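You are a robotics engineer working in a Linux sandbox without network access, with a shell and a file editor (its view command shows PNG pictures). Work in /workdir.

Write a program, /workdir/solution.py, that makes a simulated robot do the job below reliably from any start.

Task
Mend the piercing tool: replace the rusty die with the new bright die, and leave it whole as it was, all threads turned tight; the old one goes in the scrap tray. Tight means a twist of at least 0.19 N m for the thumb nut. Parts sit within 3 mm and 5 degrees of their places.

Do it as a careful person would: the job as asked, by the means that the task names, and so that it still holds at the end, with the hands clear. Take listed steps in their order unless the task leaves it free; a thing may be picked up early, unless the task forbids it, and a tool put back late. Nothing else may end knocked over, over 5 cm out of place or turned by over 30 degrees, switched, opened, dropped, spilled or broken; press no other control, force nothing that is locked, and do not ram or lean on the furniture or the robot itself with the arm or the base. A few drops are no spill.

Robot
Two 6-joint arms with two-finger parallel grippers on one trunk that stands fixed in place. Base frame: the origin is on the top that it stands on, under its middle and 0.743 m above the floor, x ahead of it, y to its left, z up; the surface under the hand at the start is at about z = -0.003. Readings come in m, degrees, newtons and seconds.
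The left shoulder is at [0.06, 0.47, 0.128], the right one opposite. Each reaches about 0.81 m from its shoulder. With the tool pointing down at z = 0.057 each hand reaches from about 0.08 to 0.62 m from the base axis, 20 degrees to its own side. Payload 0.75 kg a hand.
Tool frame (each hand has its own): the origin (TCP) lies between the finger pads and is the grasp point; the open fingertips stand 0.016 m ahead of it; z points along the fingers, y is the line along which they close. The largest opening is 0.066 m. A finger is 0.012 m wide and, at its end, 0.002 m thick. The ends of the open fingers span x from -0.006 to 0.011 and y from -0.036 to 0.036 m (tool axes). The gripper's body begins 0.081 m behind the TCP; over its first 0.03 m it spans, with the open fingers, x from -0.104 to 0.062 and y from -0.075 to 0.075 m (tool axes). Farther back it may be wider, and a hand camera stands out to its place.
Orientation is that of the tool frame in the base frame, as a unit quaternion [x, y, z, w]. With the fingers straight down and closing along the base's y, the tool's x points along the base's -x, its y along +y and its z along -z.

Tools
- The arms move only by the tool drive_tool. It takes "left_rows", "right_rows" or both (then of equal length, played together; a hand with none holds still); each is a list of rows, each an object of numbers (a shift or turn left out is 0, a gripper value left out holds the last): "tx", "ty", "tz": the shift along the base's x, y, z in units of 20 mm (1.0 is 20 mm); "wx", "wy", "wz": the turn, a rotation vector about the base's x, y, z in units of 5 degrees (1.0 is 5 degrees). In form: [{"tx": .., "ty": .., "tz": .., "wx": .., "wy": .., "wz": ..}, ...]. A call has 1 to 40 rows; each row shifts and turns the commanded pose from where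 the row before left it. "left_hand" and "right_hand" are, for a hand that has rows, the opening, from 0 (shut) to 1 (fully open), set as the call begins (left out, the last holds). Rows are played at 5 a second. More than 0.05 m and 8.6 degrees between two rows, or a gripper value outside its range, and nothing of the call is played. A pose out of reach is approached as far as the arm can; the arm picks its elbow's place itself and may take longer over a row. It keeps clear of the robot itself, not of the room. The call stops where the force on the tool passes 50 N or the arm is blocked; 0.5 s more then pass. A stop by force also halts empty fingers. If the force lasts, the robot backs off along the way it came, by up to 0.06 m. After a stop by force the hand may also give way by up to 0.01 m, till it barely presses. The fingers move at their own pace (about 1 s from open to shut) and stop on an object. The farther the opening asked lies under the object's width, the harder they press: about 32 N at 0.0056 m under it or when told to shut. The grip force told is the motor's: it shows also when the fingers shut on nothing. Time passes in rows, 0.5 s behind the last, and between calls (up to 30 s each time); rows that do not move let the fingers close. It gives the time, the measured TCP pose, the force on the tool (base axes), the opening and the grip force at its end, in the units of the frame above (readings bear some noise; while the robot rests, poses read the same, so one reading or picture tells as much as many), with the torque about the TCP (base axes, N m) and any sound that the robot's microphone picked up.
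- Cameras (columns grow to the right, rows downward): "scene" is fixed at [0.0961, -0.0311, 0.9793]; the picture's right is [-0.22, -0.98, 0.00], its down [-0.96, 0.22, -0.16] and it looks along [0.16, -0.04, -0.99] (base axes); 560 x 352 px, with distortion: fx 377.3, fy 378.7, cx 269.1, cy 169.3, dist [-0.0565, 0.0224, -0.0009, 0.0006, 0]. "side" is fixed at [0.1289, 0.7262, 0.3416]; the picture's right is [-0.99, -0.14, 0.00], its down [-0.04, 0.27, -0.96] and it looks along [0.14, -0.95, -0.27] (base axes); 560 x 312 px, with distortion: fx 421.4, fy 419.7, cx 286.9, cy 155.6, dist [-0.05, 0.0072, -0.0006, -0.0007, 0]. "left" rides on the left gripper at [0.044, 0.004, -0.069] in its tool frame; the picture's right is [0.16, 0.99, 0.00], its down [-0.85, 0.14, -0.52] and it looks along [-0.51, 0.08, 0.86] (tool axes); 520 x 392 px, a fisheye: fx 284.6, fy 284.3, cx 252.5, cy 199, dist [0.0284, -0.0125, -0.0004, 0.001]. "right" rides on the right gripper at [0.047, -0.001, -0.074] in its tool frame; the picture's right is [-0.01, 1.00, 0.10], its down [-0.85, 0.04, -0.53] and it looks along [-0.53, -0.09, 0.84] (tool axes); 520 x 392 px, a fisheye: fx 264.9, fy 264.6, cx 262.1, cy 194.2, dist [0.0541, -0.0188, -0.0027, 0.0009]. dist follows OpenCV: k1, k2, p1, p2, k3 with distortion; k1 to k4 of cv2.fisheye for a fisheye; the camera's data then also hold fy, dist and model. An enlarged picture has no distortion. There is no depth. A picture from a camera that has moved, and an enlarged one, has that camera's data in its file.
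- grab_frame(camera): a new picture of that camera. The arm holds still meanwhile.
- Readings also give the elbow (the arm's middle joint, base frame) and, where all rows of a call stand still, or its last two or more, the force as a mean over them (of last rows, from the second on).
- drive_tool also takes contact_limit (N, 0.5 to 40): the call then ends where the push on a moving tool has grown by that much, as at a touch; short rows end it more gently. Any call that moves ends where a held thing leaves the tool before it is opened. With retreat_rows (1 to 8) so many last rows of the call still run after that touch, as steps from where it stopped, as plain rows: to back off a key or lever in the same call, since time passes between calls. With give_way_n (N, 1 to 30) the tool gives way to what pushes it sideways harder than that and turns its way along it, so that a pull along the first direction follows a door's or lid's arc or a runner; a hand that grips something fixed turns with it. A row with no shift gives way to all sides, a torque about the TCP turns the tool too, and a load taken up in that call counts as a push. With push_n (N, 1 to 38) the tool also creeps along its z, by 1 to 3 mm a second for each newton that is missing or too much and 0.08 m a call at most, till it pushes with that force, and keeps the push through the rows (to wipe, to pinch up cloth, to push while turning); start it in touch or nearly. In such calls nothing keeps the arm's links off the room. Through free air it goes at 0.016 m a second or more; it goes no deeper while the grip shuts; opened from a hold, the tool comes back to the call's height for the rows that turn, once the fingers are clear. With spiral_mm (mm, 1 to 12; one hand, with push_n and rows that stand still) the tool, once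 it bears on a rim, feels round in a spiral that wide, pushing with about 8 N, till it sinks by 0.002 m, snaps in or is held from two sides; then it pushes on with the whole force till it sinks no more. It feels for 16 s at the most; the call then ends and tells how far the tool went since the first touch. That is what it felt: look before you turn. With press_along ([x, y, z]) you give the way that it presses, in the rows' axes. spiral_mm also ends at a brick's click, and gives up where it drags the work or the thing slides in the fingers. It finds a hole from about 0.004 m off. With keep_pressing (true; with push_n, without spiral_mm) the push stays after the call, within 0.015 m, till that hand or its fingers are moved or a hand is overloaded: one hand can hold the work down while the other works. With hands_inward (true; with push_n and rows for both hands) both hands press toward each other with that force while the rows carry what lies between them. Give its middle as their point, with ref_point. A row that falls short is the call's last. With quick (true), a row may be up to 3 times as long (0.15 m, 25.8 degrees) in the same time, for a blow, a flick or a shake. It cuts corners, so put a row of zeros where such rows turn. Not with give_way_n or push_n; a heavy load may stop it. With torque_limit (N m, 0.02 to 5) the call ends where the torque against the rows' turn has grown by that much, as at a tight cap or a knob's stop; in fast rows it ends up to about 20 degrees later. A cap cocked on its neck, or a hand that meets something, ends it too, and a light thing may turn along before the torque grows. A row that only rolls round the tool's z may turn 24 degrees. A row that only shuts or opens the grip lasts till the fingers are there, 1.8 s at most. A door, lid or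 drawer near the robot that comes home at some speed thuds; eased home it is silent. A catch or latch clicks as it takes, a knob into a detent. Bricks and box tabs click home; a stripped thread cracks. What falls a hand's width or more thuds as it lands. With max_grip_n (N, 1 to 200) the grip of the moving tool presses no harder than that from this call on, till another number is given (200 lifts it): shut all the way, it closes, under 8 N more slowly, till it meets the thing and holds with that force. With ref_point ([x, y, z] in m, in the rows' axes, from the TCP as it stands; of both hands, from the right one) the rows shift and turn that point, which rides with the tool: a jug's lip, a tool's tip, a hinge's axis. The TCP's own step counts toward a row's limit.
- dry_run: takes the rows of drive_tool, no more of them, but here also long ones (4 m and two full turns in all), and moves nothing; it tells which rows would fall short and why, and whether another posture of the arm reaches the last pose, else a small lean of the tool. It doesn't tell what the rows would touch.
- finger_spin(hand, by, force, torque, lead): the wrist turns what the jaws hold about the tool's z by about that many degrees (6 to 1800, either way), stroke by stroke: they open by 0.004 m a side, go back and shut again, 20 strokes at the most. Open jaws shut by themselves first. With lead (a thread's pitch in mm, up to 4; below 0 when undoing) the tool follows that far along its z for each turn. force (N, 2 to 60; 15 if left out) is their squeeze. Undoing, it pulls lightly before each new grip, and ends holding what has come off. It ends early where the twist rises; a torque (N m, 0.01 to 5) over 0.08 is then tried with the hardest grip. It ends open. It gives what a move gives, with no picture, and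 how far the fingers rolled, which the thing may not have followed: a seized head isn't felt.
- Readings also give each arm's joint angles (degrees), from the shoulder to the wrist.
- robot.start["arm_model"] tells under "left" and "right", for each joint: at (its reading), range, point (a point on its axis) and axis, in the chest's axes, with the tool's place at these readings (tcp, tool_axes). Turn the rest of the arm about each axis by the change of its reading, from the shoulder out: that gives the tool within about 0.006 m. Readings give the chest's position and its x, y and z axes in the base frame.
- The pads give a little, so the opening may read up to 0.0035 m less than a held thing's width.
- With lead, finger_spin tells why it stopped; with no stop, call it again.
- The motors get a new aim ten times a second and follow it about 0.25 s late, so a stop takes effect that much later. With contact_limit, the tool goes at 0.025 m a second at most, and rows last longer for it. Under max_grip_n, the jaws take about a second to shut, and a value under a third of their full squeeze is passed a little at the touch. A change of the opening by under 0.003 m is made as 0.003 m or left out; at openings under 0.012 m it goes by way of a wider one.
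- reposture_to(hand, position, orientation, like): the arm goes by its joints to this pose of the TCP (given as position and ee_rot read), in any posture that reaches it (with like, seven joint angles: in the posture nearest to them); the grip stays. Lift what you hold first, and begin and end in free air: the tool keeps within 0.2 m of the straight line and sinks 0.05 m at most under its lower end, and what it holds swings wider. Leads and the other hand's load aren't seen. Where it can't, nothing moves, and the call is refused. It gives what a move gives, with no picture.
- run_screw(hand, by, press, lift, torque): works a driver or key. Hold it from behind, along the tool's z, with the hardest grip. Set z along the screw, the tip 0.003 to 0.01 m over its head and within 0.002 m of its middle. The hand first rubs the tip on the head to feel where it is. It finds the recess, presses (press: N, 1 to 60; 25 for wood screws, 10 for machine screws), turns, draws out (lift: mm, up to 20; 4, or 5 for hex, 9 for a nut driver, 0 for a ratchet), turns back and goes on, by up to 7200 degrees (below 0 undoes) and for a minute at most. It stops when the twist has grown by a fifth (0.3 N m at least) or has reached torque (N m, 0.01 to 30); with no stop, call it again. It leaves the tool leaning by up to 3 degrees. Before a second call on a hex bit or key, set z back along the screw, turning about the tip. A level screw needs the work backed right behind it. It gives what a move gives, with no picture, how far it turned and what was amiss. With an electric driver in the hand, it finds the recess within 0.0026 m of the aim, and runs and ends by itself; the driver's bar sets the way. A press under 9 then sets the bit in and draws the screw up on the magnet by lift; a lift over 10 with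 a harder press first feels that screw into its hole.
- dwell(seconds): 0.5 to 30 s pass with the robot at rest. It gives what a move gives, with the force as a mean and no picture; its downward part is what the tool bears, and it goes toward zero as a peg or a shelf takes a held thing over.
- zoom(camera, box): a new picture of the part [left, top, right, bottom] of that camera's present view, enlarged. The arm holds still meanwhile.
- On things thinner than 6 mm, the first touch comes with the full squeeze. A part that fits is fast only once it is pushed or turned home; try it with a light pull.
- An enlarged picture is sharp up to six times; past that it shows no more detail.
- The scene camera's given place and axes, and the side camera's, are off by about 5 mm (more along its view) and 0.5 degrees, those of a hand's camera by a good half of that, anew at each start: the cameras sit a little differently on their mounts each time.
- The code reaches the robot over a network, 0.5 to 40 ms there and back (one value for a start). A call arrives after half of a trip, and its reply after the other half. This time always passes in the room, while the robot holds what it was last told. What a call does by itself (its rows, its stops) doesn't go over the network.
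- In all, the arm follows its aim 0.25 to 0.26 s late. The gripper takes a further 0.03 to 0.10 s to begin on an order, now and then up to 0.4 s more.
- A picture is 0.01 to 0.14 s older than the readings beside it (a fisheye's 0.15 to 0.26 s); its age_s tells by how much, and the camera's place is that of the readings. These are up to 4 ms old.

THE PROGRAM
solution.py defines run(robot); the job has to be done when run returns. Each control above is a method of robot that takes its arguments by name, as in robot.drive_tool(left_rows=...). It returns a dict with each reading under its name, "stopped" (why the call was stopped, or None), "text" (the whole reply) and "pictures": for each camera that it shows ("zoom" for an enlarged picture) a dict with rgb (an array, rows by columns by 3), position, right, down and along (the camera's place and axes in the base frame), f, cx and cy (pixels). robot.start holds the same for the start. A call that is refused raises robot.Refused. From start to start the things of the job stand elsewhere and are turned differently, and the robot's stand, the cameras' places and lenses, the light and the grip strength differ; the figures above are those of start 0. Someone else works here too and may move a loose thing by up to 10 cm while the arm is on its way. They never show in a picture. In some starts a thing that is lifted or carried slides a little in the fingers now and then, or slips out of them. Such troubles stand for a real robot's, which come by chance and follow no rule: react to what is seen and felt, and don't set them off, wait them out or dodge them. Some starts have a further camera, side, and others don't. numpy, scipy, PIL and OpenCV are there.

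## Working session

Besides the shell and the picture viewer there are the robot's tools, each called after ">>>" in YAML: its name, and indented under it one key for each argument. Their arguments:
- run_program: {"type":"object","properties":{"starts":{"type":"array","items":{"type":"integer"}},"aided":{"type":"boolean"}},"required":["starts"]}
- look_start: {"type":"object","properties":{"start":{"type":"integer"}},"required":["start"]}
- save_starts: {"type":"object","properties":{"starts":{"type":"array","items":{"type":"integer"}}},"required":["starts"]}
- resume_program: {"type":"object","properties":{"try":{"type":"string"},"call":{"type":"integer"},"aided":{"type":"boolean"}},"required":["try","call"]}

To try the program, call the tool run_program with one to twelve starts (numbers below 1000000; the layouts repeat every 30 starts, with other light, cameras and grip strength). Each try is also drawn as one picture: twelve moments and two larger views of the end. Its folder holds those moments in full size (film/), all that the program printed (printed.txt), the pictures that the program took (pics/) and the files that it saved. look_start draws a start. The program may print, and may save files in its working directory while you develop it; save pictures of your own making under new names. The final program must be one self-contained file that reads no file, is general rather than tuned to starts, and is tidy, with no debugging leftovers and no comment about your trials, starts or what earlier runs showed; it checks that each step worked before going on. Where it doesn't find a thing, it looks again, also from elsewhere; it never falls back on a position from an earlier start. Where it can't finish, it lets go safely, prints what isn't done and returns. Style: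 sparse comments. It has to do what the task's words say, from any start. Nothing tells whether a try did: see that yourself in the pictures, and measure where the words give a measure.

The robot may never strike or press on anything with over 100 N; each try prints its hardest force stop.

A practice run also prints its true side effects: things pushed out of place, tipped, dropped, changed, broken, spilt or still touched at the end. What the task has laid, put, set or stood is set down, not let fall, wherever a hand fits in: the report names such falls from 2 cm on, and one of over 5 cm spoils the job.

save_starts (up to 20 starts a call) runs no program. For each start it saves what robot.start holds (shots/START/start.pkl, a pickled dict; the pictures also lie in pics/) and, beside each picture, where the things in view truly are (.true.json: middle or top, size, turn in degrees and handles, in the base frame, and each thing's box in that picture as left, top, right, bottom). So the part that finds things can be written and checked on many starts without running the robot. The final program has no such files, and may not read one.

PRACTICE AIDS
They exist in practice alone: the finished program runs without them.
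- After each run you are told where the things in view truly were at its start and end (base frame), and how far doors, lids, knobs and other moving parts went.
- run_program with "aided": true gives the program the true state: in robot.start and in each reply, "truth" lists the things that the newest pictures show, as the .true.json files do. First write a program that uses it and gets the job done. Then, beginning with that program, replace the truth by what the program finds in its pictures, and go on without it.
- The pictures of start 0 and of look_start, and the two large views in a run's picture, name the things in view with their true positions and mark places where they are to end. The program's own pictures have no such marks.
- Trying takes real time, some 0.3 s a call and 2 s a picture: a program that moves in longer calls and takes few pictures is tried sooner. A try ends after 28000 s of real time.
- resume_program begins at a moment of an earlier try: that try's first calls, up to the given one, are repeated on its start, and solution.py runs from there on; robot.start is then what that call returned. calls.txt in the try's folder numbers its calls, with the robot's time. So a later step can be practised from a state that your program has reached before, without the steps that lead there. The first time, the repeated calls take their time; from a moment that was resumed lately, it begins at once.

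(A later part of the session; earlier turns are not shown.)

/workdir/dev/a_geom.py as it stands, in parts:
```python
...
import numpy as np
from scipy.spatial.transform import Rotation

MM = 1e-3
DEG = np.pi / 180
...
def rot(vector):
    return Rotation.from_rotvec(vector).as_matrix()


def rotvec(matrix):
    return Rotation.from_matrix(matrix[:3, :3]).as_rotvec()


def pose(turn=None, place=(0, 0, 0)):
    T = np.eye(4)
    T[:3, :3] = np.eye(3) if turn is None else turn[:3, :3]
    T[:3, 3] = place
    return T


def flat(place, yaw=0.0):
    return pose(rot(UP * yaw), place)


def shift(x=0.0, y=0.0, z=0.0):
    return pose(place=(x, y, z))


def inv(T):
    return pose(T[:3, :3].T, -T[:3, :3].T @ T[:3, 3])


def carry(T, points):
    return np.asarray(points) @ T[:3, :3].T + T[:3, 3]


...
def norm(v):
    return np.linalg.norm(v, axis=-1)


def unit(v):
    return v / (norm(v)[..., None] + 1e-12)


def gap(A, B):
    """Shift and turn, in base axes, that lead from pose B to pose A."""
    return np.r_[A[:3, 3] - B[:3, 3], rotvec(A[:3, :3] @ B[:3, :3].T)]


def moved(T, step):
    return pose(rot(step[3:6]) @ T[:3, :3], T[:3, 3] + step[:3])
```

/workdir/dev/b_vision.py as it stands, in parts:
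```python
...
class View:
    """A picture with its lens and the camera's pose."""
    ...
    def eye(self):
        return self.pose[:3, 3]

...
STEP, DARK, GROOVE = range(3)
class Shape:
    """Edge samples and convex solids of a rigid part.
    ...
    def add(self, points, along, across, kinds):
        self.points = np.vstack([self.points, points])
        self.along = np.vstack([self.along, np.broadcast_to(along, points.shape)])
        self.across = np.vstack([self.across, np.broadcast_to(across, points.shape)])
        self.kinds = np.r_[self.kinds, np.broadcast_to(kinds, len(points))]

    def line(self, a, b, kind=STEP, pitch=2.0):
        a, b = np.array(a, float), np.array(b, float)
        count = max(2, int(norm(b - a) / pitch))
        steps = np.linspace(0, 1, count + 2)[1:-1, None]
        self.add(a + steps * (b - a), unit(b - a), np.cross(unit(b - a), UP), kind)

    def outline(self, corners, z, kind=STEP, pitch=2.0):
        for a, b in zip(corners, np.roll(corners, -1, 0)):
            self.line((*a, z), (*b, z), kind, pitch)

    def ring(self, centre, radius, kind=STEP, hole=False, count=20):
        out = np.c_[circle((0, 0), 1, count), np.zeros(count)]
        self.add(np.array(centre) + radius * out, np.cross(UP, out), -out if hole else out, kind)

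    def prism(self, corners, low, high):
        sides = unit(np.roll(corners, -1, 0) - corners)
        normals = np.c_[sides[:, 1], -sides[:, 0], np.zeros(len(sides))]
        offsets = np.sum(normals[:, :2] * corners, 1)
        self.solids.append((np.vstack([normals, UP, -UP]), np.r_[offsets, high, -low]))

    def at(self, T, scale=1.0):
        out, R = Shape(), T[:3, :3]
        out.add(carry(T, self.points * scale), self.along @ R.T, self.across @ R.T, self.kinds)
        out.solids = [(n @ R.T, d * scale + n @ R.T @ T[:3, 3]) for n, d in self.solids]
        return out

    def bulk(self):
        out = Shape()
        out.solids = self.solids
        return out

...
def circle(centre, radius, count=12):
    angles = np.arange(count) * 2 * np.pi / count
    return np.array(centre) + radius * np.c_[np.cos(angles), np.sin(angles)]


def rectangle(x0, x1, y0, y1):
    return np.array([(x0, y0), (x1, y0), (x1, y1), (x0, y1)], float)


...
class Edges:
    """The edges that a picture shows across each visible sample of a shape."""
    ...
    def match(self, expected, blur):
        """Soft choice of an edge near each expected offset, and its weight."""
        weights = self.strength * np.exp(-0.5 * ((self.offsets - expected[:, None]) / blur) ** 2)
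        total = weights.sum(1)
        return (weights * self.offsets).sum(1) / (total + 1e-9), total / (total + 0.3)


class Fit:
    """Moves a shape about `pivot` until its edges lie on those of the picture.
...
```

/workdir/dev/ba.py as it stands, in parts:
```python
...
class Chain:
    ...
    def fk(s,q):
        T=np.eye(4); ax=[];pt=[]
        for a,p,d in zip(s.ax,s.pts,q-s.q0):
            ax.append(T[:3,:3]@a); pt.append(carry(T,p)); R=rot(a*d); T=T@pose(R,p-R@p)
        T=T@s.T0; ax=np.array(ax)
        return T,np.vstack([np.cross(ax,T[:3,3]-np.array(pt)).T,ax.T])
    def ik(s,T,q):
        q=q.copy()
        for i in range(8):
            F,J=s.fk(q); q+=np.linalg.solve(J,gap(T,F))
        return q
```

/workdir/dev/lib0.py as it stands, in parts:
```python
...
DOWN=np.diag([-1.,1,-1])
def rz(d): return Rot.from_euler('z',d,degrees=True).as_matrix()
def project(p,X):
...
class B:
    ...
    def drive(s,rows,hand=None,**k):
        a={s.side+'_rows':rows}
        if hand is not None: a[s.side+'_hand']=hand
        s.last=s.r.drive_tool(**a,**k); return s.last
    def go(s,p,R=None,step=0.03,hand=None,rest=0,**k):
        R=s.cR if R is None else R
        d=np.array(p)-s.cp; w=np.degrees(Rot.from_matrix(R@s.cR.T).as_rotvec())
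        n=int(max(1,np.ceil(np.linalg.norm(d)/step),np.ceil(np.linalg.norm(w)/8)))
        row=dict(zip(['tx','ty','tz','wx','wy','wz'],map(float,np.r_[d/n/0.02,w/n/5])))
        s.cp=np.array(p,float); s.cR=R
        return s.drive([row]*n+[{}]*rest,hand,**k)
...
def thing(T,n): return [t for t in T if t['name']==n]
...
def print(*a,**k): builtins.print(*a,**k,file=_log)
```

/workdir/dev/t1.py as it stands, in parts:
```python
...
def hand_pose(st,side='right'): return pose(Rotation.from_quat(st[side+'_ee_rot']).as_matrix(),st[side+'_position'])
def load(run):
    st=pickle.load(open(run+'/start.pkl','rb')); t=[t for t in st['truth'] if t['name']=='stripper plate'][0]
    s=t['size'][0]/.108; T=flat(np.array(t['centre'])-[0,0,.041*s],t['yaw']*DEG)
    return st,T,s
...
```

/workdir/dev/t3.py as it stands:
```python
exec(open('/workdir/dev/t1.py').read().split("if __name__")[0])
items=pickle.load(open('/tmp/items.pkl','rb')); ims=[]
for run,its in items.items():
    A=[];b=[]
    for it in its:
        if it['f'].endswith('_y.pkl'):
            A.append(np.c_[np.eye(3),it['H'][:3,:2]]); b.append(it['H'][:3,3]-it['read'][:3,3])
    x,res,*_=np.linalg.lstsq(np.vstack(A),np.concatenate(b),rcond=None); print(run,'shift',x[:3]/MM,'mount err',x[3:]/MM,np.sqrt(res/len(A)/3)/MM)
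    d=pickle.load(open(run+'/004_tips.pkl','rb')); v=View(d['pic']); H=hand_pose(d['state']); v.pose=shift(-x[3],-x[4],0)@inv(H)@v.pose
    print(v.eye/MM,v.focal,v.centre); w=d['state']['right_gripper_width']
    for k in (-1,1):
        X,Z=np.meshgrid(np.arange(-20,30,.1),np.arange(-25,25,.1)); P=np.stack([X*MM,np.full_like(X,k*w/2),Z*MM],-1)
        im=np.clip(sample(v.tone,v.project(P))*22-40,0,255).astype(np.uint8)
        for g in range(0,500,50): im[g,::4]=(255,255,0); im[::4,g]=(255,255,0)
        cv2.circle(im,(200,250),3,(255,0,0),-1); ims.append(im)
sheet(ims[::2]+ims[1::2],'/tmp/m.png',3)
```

View /tmp/m.png

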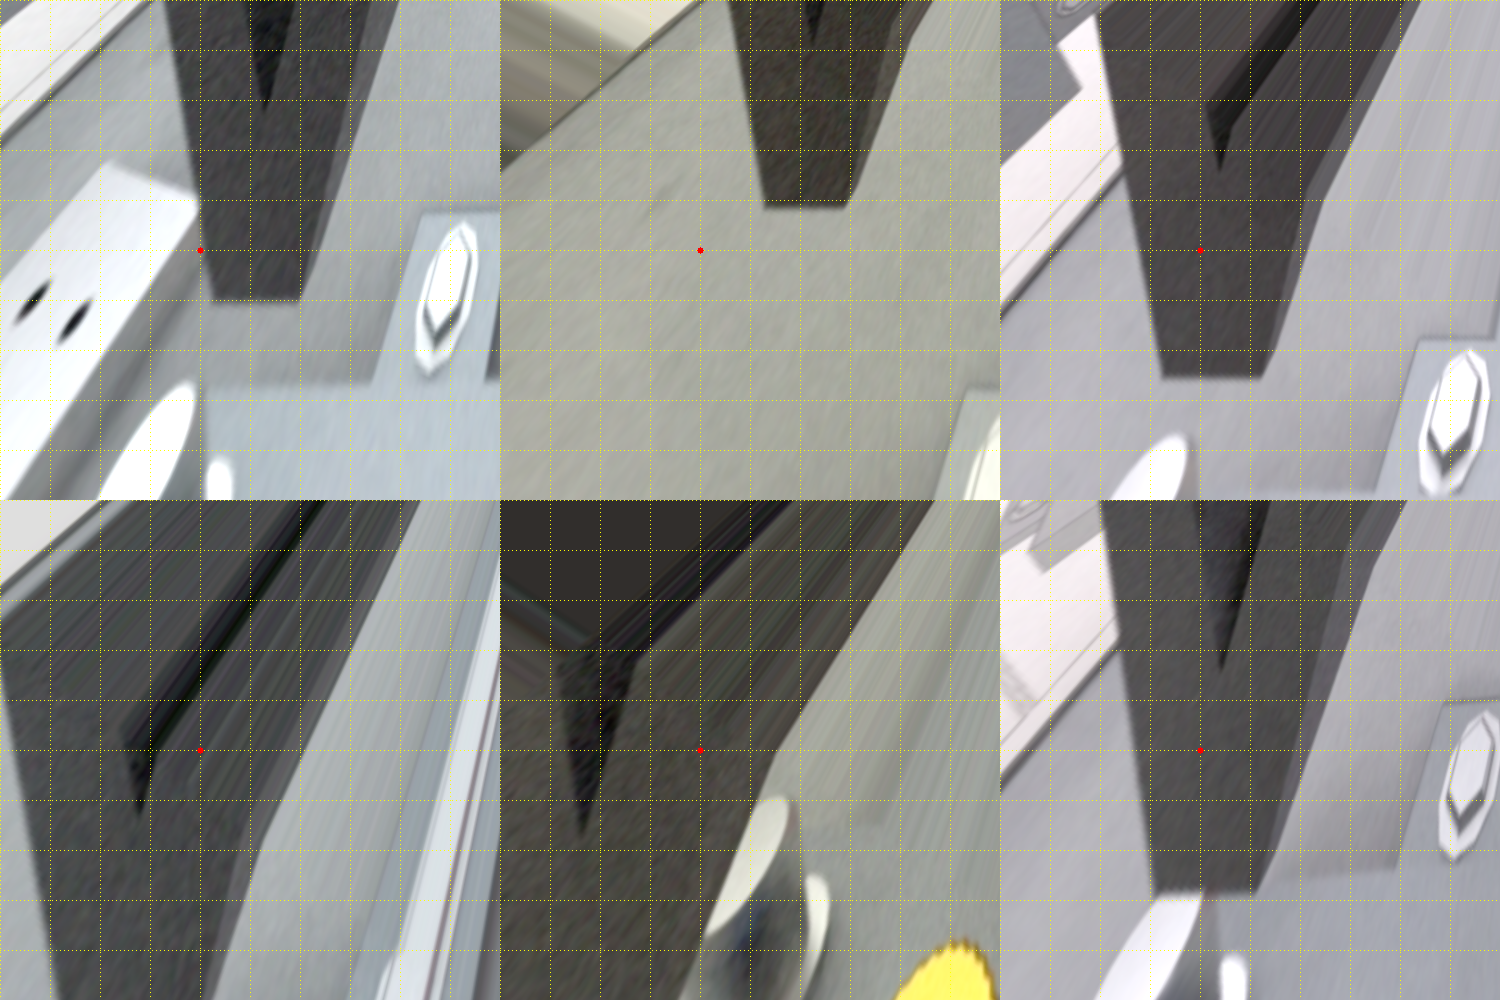

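```bash
cd /workdir; sed -i 's/shift(-x\[3\],-x\[4\],0)/shift(x[3],x[4],0)/' dev/t3.py; python3 dev/t3.py >/dev/null
```

```text
(no output)
```

View /tmp/m.png

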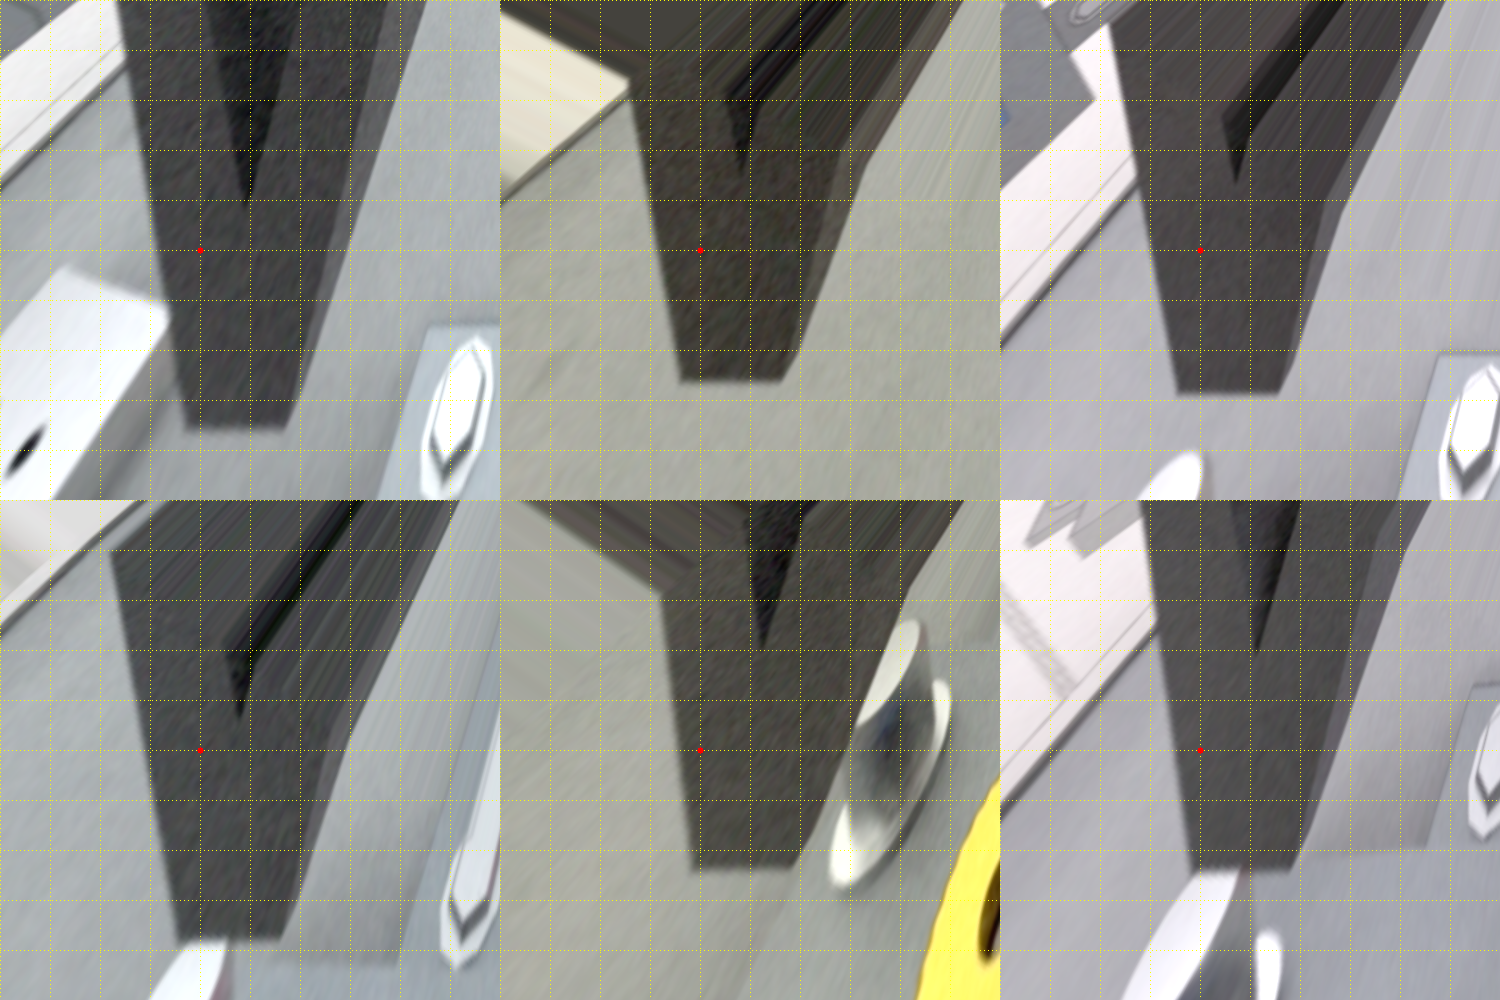

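```bash
cd /workdir; cat > dev/e3.py <<'E'
def run(robot):
    b=B(robot); T=robot.start['truth']; ch=Chain(robot.start)
    c=np.array(thing(T,'stripper plate')[0]['centre']); yaw=thing(T,'stripper plate')[0]['yaw']+90
    if robot.start['left_position'][1]<0.3:
        l=B(robot,'left'); l.go([0.25,0.35,0.28])
    b.go(c+[0,0,0.09],rz(yaw)@DOWN)
    def qr(): return ch.ik(pose(b.R,b.p),np.array(b.last['right_joint angles'])[ch.use]*DEG)
    q0=ch.ik(pose(b.cR,b.cp),qr()); L=[]
    sg=np.array([1,1,-1,1,1,1])
    for k in list(range(0,12))+list(range(12,-14,-1))+list(range(-14,14)):
        q=q0+sg*k*0.1*DEG; F=ch.fk(q)[0]; b.go(F[:3,3],F[:3,:3],rest=1)
        L.append(np.r_[(q-q0)/DEG,(qr()-q0)/DEG,np.array(b.last['right_joint angles'])[ch.use]-q0/DEG,ch.fk(qr())[1].T@np.r_[b.last['right_wrist_force'],b.last['right_torque']]])
    np.save('sweep.npy',L)
    rng=np.random.default_rng(0); L=[]
    for amp in (1.0,1.5,2.2):
      for i in range(6):
        F=ch.fk(q0+rng.choice([-1.5,1.5],6)*DEG)[0]; b.go(F[:3,3],F[:3,:3]); rows=[]
        for k,a in enumerate(list(np.linspace(1,.25,14))+[0,0]):
            G=ch.fk(q0+amp*a*(-1)**k*np.array([.5,.5,-.6,.7,.7,.6])*DEG)[0]; g=gap(G,F); F=G
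            rows.append(dict(zip(['tx','ty','tz','wx','wy','wz'],map(float,g/([.02]*3+[5*DEG]*3)))))
        b.cp=F[:3,3]; b.cR=F[:3,:3]; b.drive(rows); print(amp,((b.p-b.cp)/MM).round(1),((qr()-q0)/DEG).round(2),b.last['time'])
E
cat dev/a_geom.py dev/ba.py dev/lib0.py dev/e3.py > solution.py; python3 -c "import matplotlib; print(matplotlib.__version__)"
```

```text
Traceback (most recent call last):
  File "<string>", line 1, in <module>
    import matplotlib; print(matplotlib.__version__)
    ^^^^^^^^^^^^^^^^^
ModuleNotFoundError: No module named 'matplotlib'
```

>>> run_program:
  starts: [0,13,7]
  aided: true

```text
start 0: the program ran to its end; ended at 148 s after 104 calls; force stops 0; side effects: none; picture: runs/007_start0/film.png
truly, at the start (base frame, m): bright die middle [0.409, -0.205, 0.006], turned 168.0 degrees; stripper plate middle [0.293, -0.108, 0.039], turned -94.0 degrees; thumb nut middle [0.297, -0.068, 0.052], turned -94.0 degrees; thumb nut middle [0.29, -0.147, 0.054], turned 5.0 degrees; rusty die middle [0.293, -0.108, 0.024], turned -94.0 degrees; scrap tray top [0.233, 0.076, 0.001], turned -131.0 degrees; scrap tray middle [0.233, 0.076, 0.012], turned -131.0 degrees; tool leaflet middle [0.607, -0.159, 0.138], turned -101.0 degrees
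truly, at the end (base frame, m): bright die middle [0.409, -0.205, 0.006], turned 168.0 degrees; stripper plate middle [0.293, -0.108, 0.039], turned -94.0 degrees; thumb nut middle [0.297, -0.068, 0.052], turned -94.0 degrees; thumb nut middle [0.29, -0.147, 0.054], turned 5.0 degrees; rusty die middle [0.293, -0.108, 0.024], turned -94.0 degrees; scrap tray top [0.233, 0.076, 0.001], turned -131.0 degrees; scrap tray middle [0.233, 0.076, 0.012], turned -131.0 degrees; tool leaflet middle [0.607, -0.159, 0.138], turned -101.0 degrees

start 13: the program ran to its end; ended at 146 s after 103 calls; force stops 0; side effects: none; picture: runs/007_start13/film.png
truly, at the start (base frame, m): bright die middle [0.162, -0.338, 0.004], turned 171.0 degrees; stripper plate middle [0.168, -0.184, 0.035], turned -96.0 degrees; thumb nut middle [0.172, -0.143, 0.051], turned 112.0 degrees; thumb nut middle [0.163, -0.226, 0.05], turned 154.0 degrees; rusty die middle [0.168, -0.184, 0.02], turned -96.0 degrees; scrap tray top [0.143, 0.017, -0.005], turned -88.0 degrees; tool leaflet middle [0.457, -0.121, 0.133], turned -78.0 degrees; die bench bin middle [0.625, 0.372, 0.024], turned -95.0 degrees
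truly, at the end (base frame, m): bright die middle [0.162, -0.338, 0.004], turned 171.0 degrees; stripper plate middle [0.168, -0.184, 0.035], turned -96.0 degrees; thumb nut middle [0.172, -0.143, 0.051], turned 112.0 degrees; thumb nut middle [0.163, -0.226, 0.05], turned 154.0 degrees; rusty die middle [0.168, -0.184, 0.02], turned -96.0 degrees; scrap tray top [0.143, 0.017, -0.005], turned -88.0 degrees; scrap tray middle [0.143, 0.017, 0.006], turned -88.0 degrees; tool leaflet middle [0.457, -0.121, 0.133], turned -78.0 degrees; die bench bin middle [0.625, 0.372, 0.024], turned -95.0 degrees

start 7: the program ran to its end; ended at 148 s after 104 calls; force stops 0; side effects: none; picture: runs/007_start7/film.png
truly, at the start (base frame, m): bright die middle [0.207, -0.262, 0.002], turned 86.0 degrees; stripper plate middle [0.339, -0.168, 0.036], turned -85.0 degrees; thumb nut middle [0.336, -0.126, 0.05], turned -85.0 degrees; thumb nut middle [0.343, -0.21, 0.05], turned -85.0 degrees; rusty die middle [0.339, -0.168, 0.02], turned -85.0 degrees; scrap tray top [0.339, 0.073, -0.004], turned -43.0 degrees; scrap tray middle [0.339, 0.073, 0.008], turned -43.0 degrees; tool leaflet middle [0.605, -0.105, 0.128], turned -86.0 degrees
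truly, at the end (base frame, m): bright die middle [0.207, -0.262, 0.002], turned 86.0 degrees; stripper plate middle [0.339, -0.168, 0.036], turned -85.0 degrees; thumb nut middle [0.336, -0.126, 0.05], turned -85.0 degrees; thumb nut middle [0.343, -0.21, 0.05], turned -85.0 degrees; rusty die middle [0.339, -0.168, 0.02], turned -85.0 degrees; scrap tray top [0.339, 0.073, -0.004], turned -43.0 degrees; scrap tray middle [0.339, 0.073, 0.008], turned -43.0 degrees; tool leaflet middle [0.605, -0.105, 0.128], turned -86.0 degrees
```

```bash
cd /workdir; cat runs/007_start0/log.txt; tail -12 runs/007_start13/log.txt; python3 - <<'E'
import numpy as np,cv2
W=np.full((840,1680,3),255,np.uint8)
for r,s in enumerate((0,13,7)):
    L=np.load(f'runs/007_start{s}/sweep.npy')
    for j in range(6):
        o=np.array([140+280*j,140+280*r])
        for g in np.arange(-1.5,1.6,.5):
            c=(200,200,200) if abs(g)>.1 else (100,100,100)
            cv2.line(W,tuple((o+[g*85,-130]).astype(int).tolist()),tuple((o+[g*85,130]).astype(int).tolist()),c); cv2.line(W,tuple((o+[-130,g*85]).astype(int).tolist()),tuple((o+[130,g*85]).astype(int).tolist()),c)
        P=(o+np.c_[L[:,j],-L[:,6+j]]*85).astype(np.int32); cv2.polylines(W,[P],False,(255,0,0),1,cv2.LINE_AA)
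        for p in P: cv2.circle(W,tuple(p.tolist()),2,(0,0,255),-1)
    print(s,[np.polyfit(L[:,j]-L[:,6+j],L[:,18+j],1).round(2) for j in range(6)])
cv2.imwrite('/tmp/m.png',W)
E
```

```text
1.0 [-3.4 -3.2 -8.4] [ 0.21  0.29  1.23 -0.14 -0.4   0.03] 71.6
1.0 [-1.2 -4.9 -2.1] [-0.11 -0.53  1.2  -0.24 -0.27  0.08] 76.1
1.0 [-2.8 -3.  -7.3] [ 0.15  0.16  1.2  -0.12 -0.5   0.19] 80.6
1.0 [-1.2 -2.7 -7.2] [ 0.01  0.26  1.03 -0.16 -0.59 -0.05] 85.1
1.0 [-3.5 -2.7 -7.6] [ 0.28  0.22  1.18 -0.18 -0.44  0.22] 89.6
1.0 [-2.6 -3.8 -1.3] [ 0.1  -0.6   1.15 -0.18 -0.25  0.16] 94.1
1.5 [-2.6 -2.9 -1.4] [ 0.16 -0.62  1.2  -0.16 -0.53  0.09] 98.5
1.5 [-2.5 -3.1 -3.2] [ 0.14 -0.39  1.21 -0.18 -0.52  0.08] 103.0
1.5 [-2.8 -3.7 -6.2] [ 0.15 -0.04  1.28 -0.22 -0.44  0.21] 107.5
1.5 [-2.  -4.1 -6.1] [-0.06  0.05  1.13 -0.02 -0.26 -0.05] 112.0
1.5 [-3.8 -2.6 -6.5] [ 0.27  0.02  1.25 -0.06 -0.51  0.06] 116.6
1.5 [-2.2 -5.1 -6.1] [-0.07 -0.16  1.45 -0.12 -0.42 -0.03] 121.1
2.2 [-2.5 -2.6 -2.5] [ 0.2  -0.29  0.92 -0.24 -0.24  0.05] 125.6
2.2 [-3.7 -4.3 -5.2] [ 0.13 -0.3   1.47 -0.06 -0.4   0.04] 130.0
2.2 [-2.5 -3.1 -4. ] [ 0.07 -0.22  1.11 -0.04 -0.38  0.1 ] 134.5
2.2 [-4.2 -3.1 -7.4] [ 0.26  0.22  1.15 -0.03 -0.18  0.06] 139.0
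2.2 [-2.4 -2.9 -5.1] [ 0.07 -0.29  1.43 -0.02 -0.89 -0.03] 143.5
2.2 [-1.6 -2.7 -2.5] [ 0.04 -0.34  0.99 -0.12 -0.46  0.08] 148.0
1.5 [-1.2 -1.5  1. ] [ 0.8  -0.23  0.05 -1.12  0.46  1.15] 96.5
1.5 [-1.3 -1.3  0.8] [ 0.71 -0.07 -0.08 -0.92  0.61  0.99] 101.0
1.5 [-1.4 -3.  -1.7] [ 0.68  0.02  0.34 -1.02  0.43  1.12] 105.5
1.5 [-1.1 -1.6 -1.3] [ 0.7   0.18  0.08 -0.99  0.42  0.78] 110.0
1.5 [-1.2 -3.6 -1.1] [ 0.53 -0.09  0.34 -0.91  0.58  0.93] 114.5
1.5 [-0.2 -3.6 -1.2] [ 0.41 -0.12  0.38 -0.99  0.41  0.72] 119.0
2.2 [-0.4 -2.3 -0.3] [ 0.44 -0.25  0.34 -0.85  0.15  0.7 ] 123.5
2.2 [-0.3 -3.1 -0.5] [ 0.48 -0.25  0.38 -1.04  0.29  0.82] 128.0
2.2 [-0.9 -4.7 -1.7] [ 0.48 -0.24  0.62 -1.03  0.4   0.81] 132.4
2.2 [-0.3 -3.4 -1.1] [ 0.49 -0.19  0.44 -1.07  0.28  0.95] 136.9
2.2 [-1.2 -4.4 -1. ] [ 0.6  -0.35  0.6  -1.11  0.4   0.85] 141.4
2.2 [-0.5 -4.4 -1. ] [ 0.48 -0.31  0.55 -1.11  0.4   0.84] 146.0
0 [array([-0.45, -0.06]), array([0.06, 0.1 ]), array([-2.52, -3.03]), array([-0.61,  0.11]), array([ 1.13, -0.66]), array([-0.12, -0.02])]
13 [array([-0.33, -0.22]), array([0.05, 0.08]), array([-2.8 , -0.62]), array([-0.52,  0.42]), array([0.39, 0.19]), array([-0.14, -0.14])]
7 [array([-0.32, -0.01]), array([0.39, 0.27]), array([-2.74, -2.28]), array([-0.35,  0.11]), array([ 0.88, -0.24]), array([-0.15, -0.04])]
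```

View /tmp/m.png

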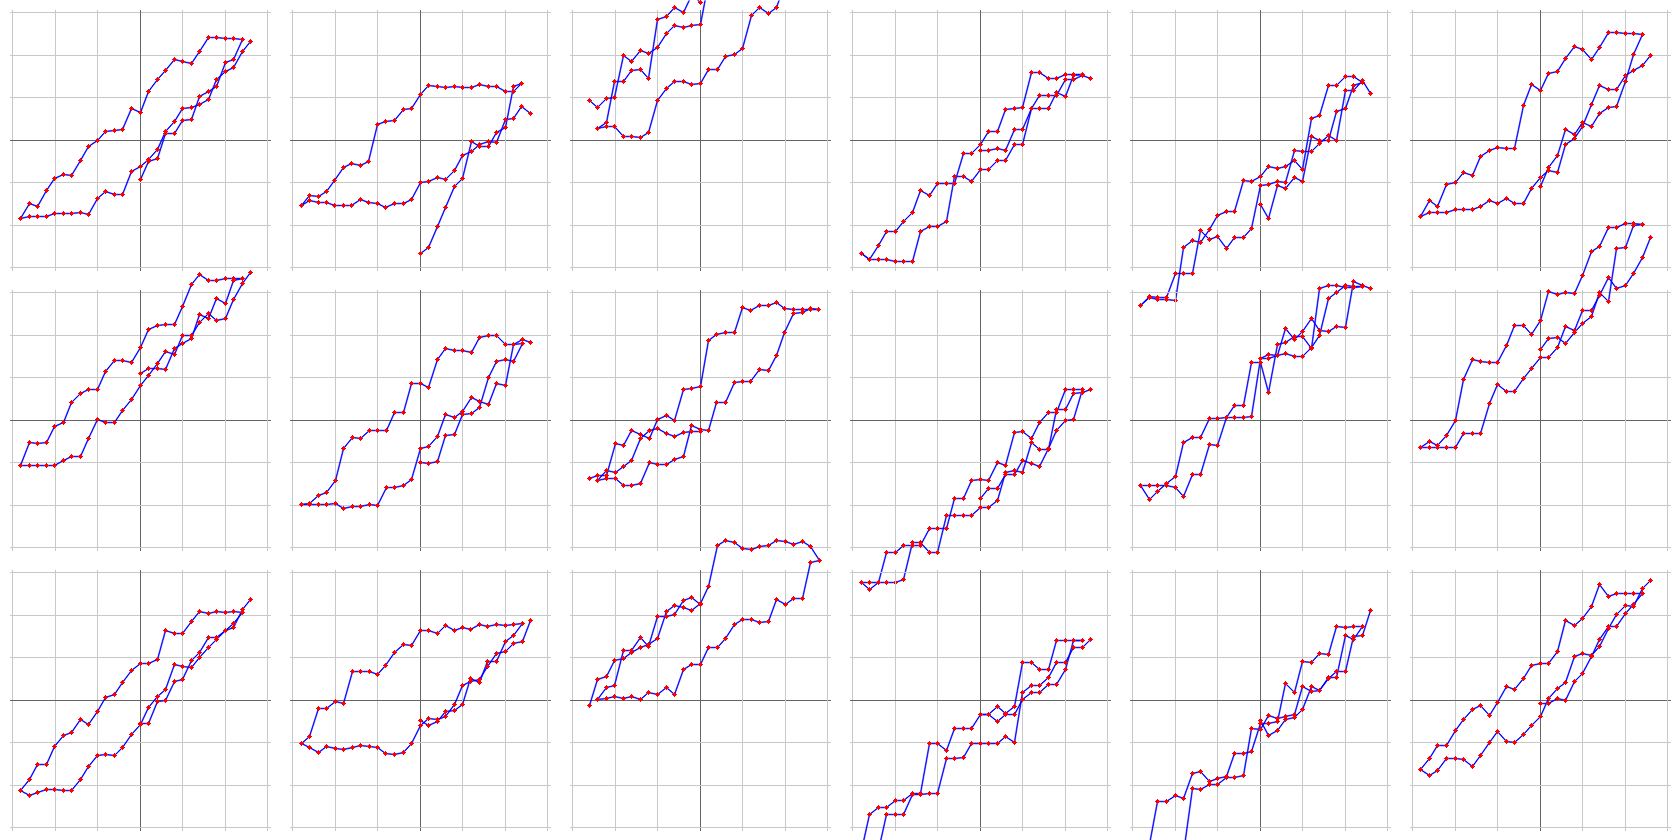

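```bash
cd /workdir; cat > dev/t4.py <<'E'
exec(open('/workdir/dev/t1.py').read().split("if __name")[0])
from scipy.optimize import least_squares
def tips(d,w):
    s=Shape()
    for k in (-1,1):
        def P(x,y,z): return np.array((x,k*(w/2+y),z))
        def ln(a,b,n):
            if k<0: a,b=b,a
            t=np.linspace(0,1,n+2)[1:-1,None]; s.add(a+t*(b-a),unit(b-a),unit(P(4,0,-5)-(a+b)/2),DARK)
        ln(P(d[0],0,16),P(d[0]+10,0,16),12)
        ln(P(d[0],0,16),P(d[1],0,-14),20)
        ln(P(d[2],d[3],15),P(d[4],d[5],-14),20)
    return s
items=pickle.load(open('/tmp/items.pkl','rb')); data=[]; d0=np.array([-1.5,-6.5,8.9,2,16,8])
roll={'0':(2.02,2.27),'2':(1.62,4.14),'7':(1.21,.36)}; ims=[]
for n,(run,its) in enumerate(items.items()):
    for it in its[:14:1]:
        d=pickle.load(open(it['f'],'rb')); v=View(d['pic']); v.pose=shift(*roll[run[-1]])@inv(hand_pose(d['state']))@v.pose; data.append((n,v,d['state']['right_gripper_width']/MM))
x=np.r_[d0,np.zeros(9)]
for blur in (6,4,3,2,1,1):
    L=[]
    for n,v,w in data:
        E=Edges(v,tips(x[:6],w).at(shift(*x[6+3*n:9+3*n]*MM),MM),20); L.append((E,*E.match(np.zeros(len(E.index)),blur)))
    def res(x): return np.concatenate([np.sqrt(wt)*(np.sum((v.project((tips(x[:6],w).points[E.index]+x[6+3*n:9+3*n])*MM)-E.pixels)*E.normals,1)-f) for (n,v,w),(E,f,wt) in zip(data,L)]+[(x[:6]-d0)*[.1,.1,3,.1,3,.1],x[6:]*([3,1,.01]*3)])
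    r=least_squares(res,x); x=r.x; print(x,np.sqrt(np.mean(r.fun**2)))
E
python3 dev/t4.py
```

```text
Traceback (most recent call last):
  File "/workdir/dev/t4.py", line 23, in <module>
    E=Edges(v,tips(x[:6],w).at(shift(*x[6+3*n:9+3*n]*MM),MM),20); L.append((E,*E.match(np.zeros(len(E.index)),blur)))
  File "<string>", line 150, in __init__
Trouble: the part is out of sight
```

```bash
cd /workdir; sed -i 's/shift(\*roll\[run\[-1\]\])/shift(*np.array(roll[run[-1]])*MM)/' dev/t4.py; python3 dev/t4.py
```

```text
[-1.22 -6.36  8.83  1.72 14.57 13.57 -0.69 -0.18  2.39 -0.18  0.51 -3.28 -0.63  0.17 -0.97] 1.4289209632253477
[-1.16 -6.27  8.3   3.48 14.76 15.04 -0.82 -0.2   2.8  -0.35  0.53 -3.77 -0.67  0.28 -1.77] 1.0574337885756553
[-1.14 -6.17  8.25  4.09 14.95 14.79 -0.75 -0.21  2.7  -0.39  0.52 -3.78 -0.56  0.36 -2.22] 0.8424785055549613
[-1.13 -6.12  8.59  3.38 14.81 15.06 -0.66 -0.2   2.55 -0.4   0.51 -3.75 -0.44  0.41 -2.54] 0.662864161079468
[-1.13 -6.08  8.78  2.95 14.7  15.34 -0.62 -0.19  2.46 -0.41  0.51 -3.78 -0.38  0.42 -2.73] 0.5348121746424795
[-1.13 -6.06  8.79  2.95 14.69 15.4  -0.62 -0.19  2.46 -0.42  0.52 -3.78 -0.38  0.42 -2.76] 0.5327253510561835
```

```bash
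cd /workdir; cat > dev/c_parts.py <<'E'

# The parts' proportions, in mm for a plate 108 mm long; their true size is measured.
# The tool's frame: origin on the bench under the die, x along the plate, y toward the pillars.
DECK, POCKET_FLOOR, PLATE_SEAT, STUD_TOP = 22.4, 16.8, 35.45, 54.0
STUDS = (-40.0, 40.0)
PLATE_HEIGHT, DIE_HEIGHT, NUT_HEIGHT, NUT_COLLAR = 11.15, 18.4, 15.7, 6.0
NUT_SEAT = PLATE_SEAT + PLATE_HEIGHT
NUT_RADIUS = 13.0
PLATE_OUTLINE = rectangle(-54, 54, -14.85, 14.85)
DIE_OUTLINE = np.array([(-14.5, -16.7), (23.2, -16.7), (23.2, 16.7), (-23.2, 16.7), (-23.2, -8.0)])


def base_shape():
    shape = Shape()
    deck = rectangle(-79.2, 79.2, -42, 65.1)
    shape.outline(deck, DECK, pitch=4)
    shape.prism(deck, 0, DECK)
    for side in (-1, 1):
        shape.line((side * 24.1, -42, DECK), (side * 24.1, -18, DECK), GROOVE, 1.2)
        shape.line((side * 24.1, 18, DECK), (side * 24.1, 65.1, DECK), GROOVE, 1.5)
        pillar, bolt = (side * 61.4, 50.2), (side * 93, 9.27)
        shape.ring((*pillar, 61.4), 6.1, DARK)
        shape.ring((*pillar, 28), 10.25)
        shape.prism(circle(pillar, 7.7), DECK, 60)
        shape.outline(rectangle(*sorted((side * 70, side * 103.6)), -7, 25.3), 6.7, pitch=3)
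        shape.ring((*bolt, 8), 8.2, DARK)
        shape.prism(circle(bolt, 6.5), 8, 13)
    for x in STUDS:
        shape.prism(circle((x, 0), 8.5), DECK, PLATE_SEAT)
        shape.prism(circle((x, 0), 3.5), PLATE_SEAT, STUD_TOP)
    return shape


def plate_shape():
    shape = Shape()
    shape.outline(PLATE_OUTLINE, PLATE_HEIGHT)
    shape.outline(PLATE_OUTLINE, 0)
    shape.prism(PLATE_OUTLINE, 0, PLATE_HEIGHT)
    for x in STUDS:
        shape.ring((np.sign(x) * 8.38, 0, PLATE_HEIGHT), 2.5, DARK, hole=True, count=16)
        shape.ring((x, 0, PLATE_HEIGHT), 4.3, hole=True)
    return shape


def nut_shape():
    shape = Shape()
    shape.ring((0, 0, NUT_HEIGHT), 12.1, count=40)
    shape.ring((0, 0, NUT_HEIGHT), 3.9, DARK, hole=True, count=30)
    shape.prism(circle((0, 0), NUT_RADIUS + 0.6), NUT_COLLAR, NUT_HEIGHT)
    shape.prism(circle((0, 0), 8.2), 0, NUT_COLLAR)
    return shape


def die_shape():
    shape = Shape()
    shape.outline(DIE_OUTLINE, DIE_HEIGHT)
    shape.prism(DIE_OUTLINE, 0, DIE_HEIGHT)
    for x in (-8.38, 8.38):
        shape.ring((x, 0, DIE_HEIGHT), 2.3, DARK, hole=True, count=16)
    return shape


BASE, PLATE, NUT, DIE = base_shape(), plate_shape(), nut_shape(), die_shape()
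TIP, PAD_MIDDLE = 16 * MM, 3.4 * MM


def finger_edges(opening):
    shape = Shape()
    for side in (-1, 1):
        for a, b in (((-1.6, 0, 16), (8.4, 0, 16)), ((-1.6, 0, 16), (-6.5, 0, -14)),
                     ((8.3, 2.95, 15), (14.2, 15.4, -14))):
            a, b, inside = (np.array([a, b, (4, 0, -5)]) * MM + (0, opening / 2, 0)) * (1, side, 1)
            shape.add(np.linspace(a, b, 20)[1:-1], unit(b - a), unit(inside - (a + b) / 2), DARK)
    return shape


def finger_bulk(opening):
    shape = Shape()
    levels = ((17.5, (-3, 10), (-1.2, 4)), (-50, (-15, 26), (-1.2, 38)))
    corners = np.array([(x, y, z) for z, xs, ys in levels for x in xs for y in ys]) * MM
    for side in (-1, 1):
        planes = ConvexHull((corners + (0, opening / 2, 0)) * (1, side, 1)).equations
        shape.solids.append((planes[:, :3], -planes[:, 3]))
    return shape

E
sed -i 's/^from scipy.spatial.transform import Rotation/from scipy.spatial import ConvexHull\nfrom scipy.spatial.transform import Rotation/' dev/a_geom.py
cat > dev/d_arm.py <<'E'

# ---------------------------------------------------------------- the arm

JOINTS = [0, 1, 3, 4, 5, 6]
FRICTION = np.array([0.30, 0.55, 0.40, 0.17, 0.12, 0.25]) * DEG
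ROW_UNITS = np.array([0.02] * 3 + [5 * DEG] * 3)


class Arm:
    """One arm. Poses are true ones: `error` leads from the motors' reading to the true pose."""

    def __init__(self, robot, side):
        self.robot, self.side, self.reply = robot, side, robot.start
        model, chest = robot.start["arm_model"][side], np.array(robot.start["chest position"])
        self.home_angles = np.array(model["at"])[JOINTS] * DEG
        self.limits = np.array(model["range"])[JOINTS] * DEG
        self.pivots = np.array(model["point"])[JOINTS] + chest
        self.axes = unit(np.array(model["axis"])[JOINTS])
        self.home = pose(rot(rotvec(np.array(model["tool_axes"]).T)), model["tcp"] + chest)
        self.mount = inv(self.read) @ View(robot.start["pictures"][side]).pose
        self.aim = self.read
        self.error = np.zeros(6)
        self.sag = np.zeros(6)

    def value(self, name):
        return np.array(self.reply[f"{self.side}_{name}"], float)

    @property
    def read(self):
        return pose(Rotation.from_quat(self.value("ee_rot")).as_matrix(), self.value("position"))

    @property
    def pose(self):
        return moved(self.read, self.error)

    @property
    def opening(self):
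        return float(self.value("gripper_width"))

    @property
    def angles(self):
        return self.value("joint angles")[JOINTS] * DEG

    def forward(self, angles):
        T, axes, pivots = np.eye(4), [], []
        for axis, pivot, angle in zip(self.axes, self.pivots, angles - self.home_angles):
            axes.append(T[:3, :3] @ axis)
            pivots.append(carry(T, pivot))
            R = rot(axis * angle)
            T = T @ pose(R, pivot - R @ pivot)
        T = T @ self.home
        return T, np.hstack([np.cross(axes, T[:3, 3] - pivots), axes]).T

    def inverse(self, target, angles=None):
        angles = self.angles if angles is None else angles.copy()
        for _ in range(40):
            T, jacobian = self.forward(angles)
            step = np.linalg.solve(jacobian.T @ jacobian + 1e-6 * np.eye(6), jacobian.T @ gap(target, T))
            angles += step * min(1.0, 0.3 / (abs(step).max() + 1e-12))
            if abs(step).max() < 1e-4:
                break
        return angles

    def send(self, steps, hand=None, **options):
        rows = [dict(zip(("tx", "ty", "tz", "wx", "wy", "wz"), map(float, s / ROW_UNITS))) for s in steps]
        if hand is not None:
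            options[f"{self.side}_hand"] = float(hand)
        self.reply = self.robot.drive_tool(**{f"{self.side}_rows": rows}, **options)
        for step in steps:
            self.aim = moved(self.aim, step)

    def steer(self, aim, pace=0.03, rest=0, **options):
        way = gap(aim, self.aim)
        count = int(max(norm(way[:3]) / pace, norm(way[3:]) / (8 * DEG))) + 1
        self.send([way / count] * count + [np.zeros(6)] * rest, **options)

    def wait(self, rows=1, **options):
        self.send([np.zeros(6)] * rows, **options)

    def move(self, target, **options):
        """One straight move, aimed beyond the joints' sag and friction."""
        before = self.inverse(self.read)
        wanted = self.inverse(moved(target, -self.error))
        push = np.clip((wanted - before) / (0.08 * DEG), -1, 1)
        aimed = wanted + self.sag + FRICTION * push
        self.steer(self.forward(aimed)[0], **options)
        after = self.inverse(self.read)
        lag = aimed - after
        slid = abs(after - before) > 0.1 * DEG
        seen = np.where(slid, lag - FRICTION * np.sign(after - before),
                        np.clip(self.sag, lag - 0.8 * FRICTION, lag + 0.8 * FRICTION))
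        self.sag += np.where(abs(after - before) > 3 * DEG, 0.9, 0.5) * (seen - self.sag)

    def settle(self, target, side=0.5 * MM, height=1 * MM, turn=1 * DEG, tries=12):
        for _ in range(tries):
            miss = gap(target, self.pose)
            if norm(miss[:2]) < side and abs(miss[2]) < height and norm(miss[3:]) < turn:
                return True
            self.move(target)
        return False

E
cat > dev/x_common.py <<'E'

import pickle, builtins
np.set_printoptions(precision=2,suppress=True,linewidth=220)
_log=open('log.txt','a',buffering=1)
def print(*a,**k): builtins.print(*a,**k,file=_log)
U=np.array([MM]*3+[DEG]*3)
class X:
    def __init__(s,robot):
        s.r=robot; s.a=Arm(robot,'right'); s.n=0; s.lens={k:View(p) for k,p in robot.start['pictures'].items()}
        T=robot.start['truth']; t=[t for t in T if t['name']=='stripper plate'][0]
        s.s=t['size'][0]/.108; s.u=s.s*MM; s.T=flat(np.array(t['centre'])-[0,0,.041*s.s],t['yaw']*DEG); s.truth=T
        if robot.start['left_position'][1]<0.3: Arm(robot,'left').move(pose(DOWN,[0.25,0.35,0.28]))
    def L(s,x,y,z,yaw=0): return s.T@flat(np.array([x,y,z])*s.u,yaw*DEG)
    def zoom(s,cam,pts,name,pad=1.0):
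        l=s.lens[cam]
        if cam=='right': l.pose=s.a.pose@s.a.mount
        uv=l.project(np.array(pts)); lo,hi=uv.min(0),uv.max(0); c=(lo+hi)/2; h=(hi-lo)/2*pad
        box=np.clip(np.r_[c-h,c+h],0,[l.width,l.height]*2)
        r=s.r.zoom(camera=cam,box=[int(v) for v in box]); v=View(r['pictures']['zoom']); s.truth=r.get('truth')
        if cam=='right': v.pose=s.a.pose@s.a.mount; v.cover=finger_bulk(s.a.opening).at(s.a.pose)
        s.n+=1; v.name=f'{s.n:03d}_{name}'; cv2.imwrite(v.name+'.png',v.rgb[...,::-1]); v.data=r['pictures']['zoom']; s.save(v); return v
    def save(s,v): pickle.dump(dict(pic=v.data,cam=v.pose,H=s.a.pose,w=s.a.opening,T=s.T,s=s.s,truth=s.truth),open(v.name+'.pkl','wb'))
    def around(s,p,r): return [np.array(p)+r*k*e for e in np.eye(3) for k in (-1,1)]
    def side(s,name='side',r=.035): s.zoom('side',s.around(carry(s.a.pose,[0,0,.015]),r),name)
    def wide(s,name): return s.zoom('right',carry(s.a.pose,[[.08,0,.02],[0,.07,.02],[0,-.07,.02],[-.03,0,.02]]),name)
    def calib(s):
        s.a.wait(); v=s.zoom('right',carry(s.a.pose,finger_edges(s.a.opening).points),'tips',1.1); del v.cover
        rng=np.random.default_rng(0); fs=[]
        for i in range(12):
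            P=s.a.pose@shift(*rng.normal(size=3)*2.5*MM); fs.append(Fit(v,finger_edges(s.a.opening).at(P),P,[.004]*3,20))
        F=max(fs,key=lambda f:f.weights.sum()); print('tips',F.share,(inv(s.a.pose)@F.pose)[:3,3]/MM); s.a.mount=inv(F.pose)@v.pose
    def locate(s,M,name='loc',n=1):
        s.a.wait(); v=s.wide(name); H=s.a.pose; rng=np.random.default_rng(0); best=None
        for i in range(n):
            C=np.eye(4) if i==0 else moved(H,rng.normal(size=6)*[.005,.005,.004,.03,.03,.02])@inv(H)
            F=Fit(v,M.at(C),pose(place=H[:3,3]),[.005]*3+[.03]*3,14)
            if best is None or F.count>best[0].count: best=F,F.motion@C
        F,C=best; s.a.error=gap(inv(C)@H,s.a.read); v.pose=inv(C)@v.pose; s.save(v); print(v.name,'share %.2f'%F.share,F.count,s.a.error/U); return v
    def show(s,tag=''):
        a=s.a; print(tag,'t',a.reply['time'],'at',carry(inv(s.T),a.pose[:3,3])/s.u,'tilt',a.pose[:2,2]/DEG,'aim-read',gap(a.aim,a.read)/U,'F',a.value('wrist_force'),a.value('torque'),'w',a.opening,a.value('gripper_force'),'j6 %.0f'%(a.angles[5]/DEG),a.reply['stopped'],[l for l in a.reply['text'].split('\n') if not l.startswith(('left_','right_','time','chest','right joints'))])
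    def true(s,*names):
        for t in s.truth:
            if t['name'] in names: print('   TRUE',t['name'],carry(inv(s.T),t['centre'])/s.u,t['yaw'],t['tilt'])
    def go(s,T,**k):
        t=s.a.reply['time']; ok=s.a.settle(T,**k); print('   go',ok,round(s.a.reply['time']-t,1),gap(T,s.a.pose)/U)
E
cat > dev/e4.py <<'E'
def run(robot):
    x=X(robot); a=x.a; L=x.L; D=pose(DOWN)
    M=BASE.at(x.T,x.u)+PLATE.at(L(0,0,PLATE_SEAT),x.u)+DIE.at(L(0,0,POCKET_FLOOR),x.u).bulk()
    for k in STUDS: M=M+NUT.at(L(k,0,NUT_SEAT+1),x.u).bulk()
    a.move(L(0,15,150)@D); x.calib(); x.locate(M,n=50)
    for k in STUDS[::-1]:
        G=L(k,0,NUT_SEAT+NUT_COLLAR-2)@D@shift(z=-TIP)
        x.go(shift(z=.03)@G); a.wait(hand=.62); x.locate(M)
        x.go(shift(z=.012)@G); x.go(G); x.locate(M); x.go(G); x.show('at'); x.side()
        a.wait(3,hand=0); x.show('shut'); x.locate(M); x.side(); x.true('thumb nut')
        for i in range(5):
            a.reply=robot.finger_spin(hand='right',by=-360,force=30,lead=-1.5); x.show('spin'); x.side(); x.true('thumb nut')
            a.wait(); x.show('wait')
            if a.value('gripper_force')>3: break
        a.aim=a.forward(a.inverse(a.read)+a.sag)[0]
        a.move(shift(z=.03)@a.pose,pace=.005); x.show('up'); x.locate(M); x.side(); x.true('thumb nut')
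        break
E
cat > build.sh <<'E'
#!/bin/bash
cd /workdir/dev; cat a_geom.py b_vision.py c_parts.py d_arm.py "$@" > ../solution.py; python3 -m py_compile ../solution.py
E
chmod +x build.sh; ./build.sh x_common.py e4.py
```

```text
(no output)
```

>>> run_program:
  starts: [4]
  aided: true

```text
start 4: the program ran to its end; ended at 245 s after 53 calls; force stops 0; side effects: none; picture: runs/008_start4/film.png
truly, at the start (base frame, m): bright die middle [0.122, -0.12, 0.002], turned 174.0 degrees; stripper plate middle [0.254, -0.173, 0.036], turned -96.0 degrees; thumb nut middle [0.259, -0.13, 0.052], turned 45.0 degrees; thumb nut middle [0.249, -0.215, 0.051], turned -96.0 degrees; rusty die middle [0.254, -0.173, 0.02], turned -96.0 degrees; scrap tray top [0.31, 0.07, -0.004], turned -100.0 degrees; die bench bin middle [0.658, 0.402, 0.02], turned -108.0 degrees; tool leaflet middle [0.574, -0.177, 0.116], turned -98.0 degrees
truly, at the end (base frame, m): bright die middle [0.122, -0.12, 0.002], turned 174.0 degrees; stripper plate middle [0.254, -0.173, 0.036], turned -96.0 degrees; thumb nut middle [0.259, -0.13, 0.052], turned 45.0 degrees; thumb nut middle [0.249, -0.215, 0.057], turned -97.0 degrees; rusty die middle [0.254, -0.173, 0.02], turned -96.0 degrees; scrap tray top [0.31, 0.07, -0.004], turned -100.0 degrees; scrap tray middle [0.31, 0.07, 0.006], turned -100.0 degrees; tool leaflet middle [0.574, -0.177, 0.116], turned -98.0 degrees; die bench bin middle [0.658, 0.402, 0.02], turned -108.0 degrees
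```

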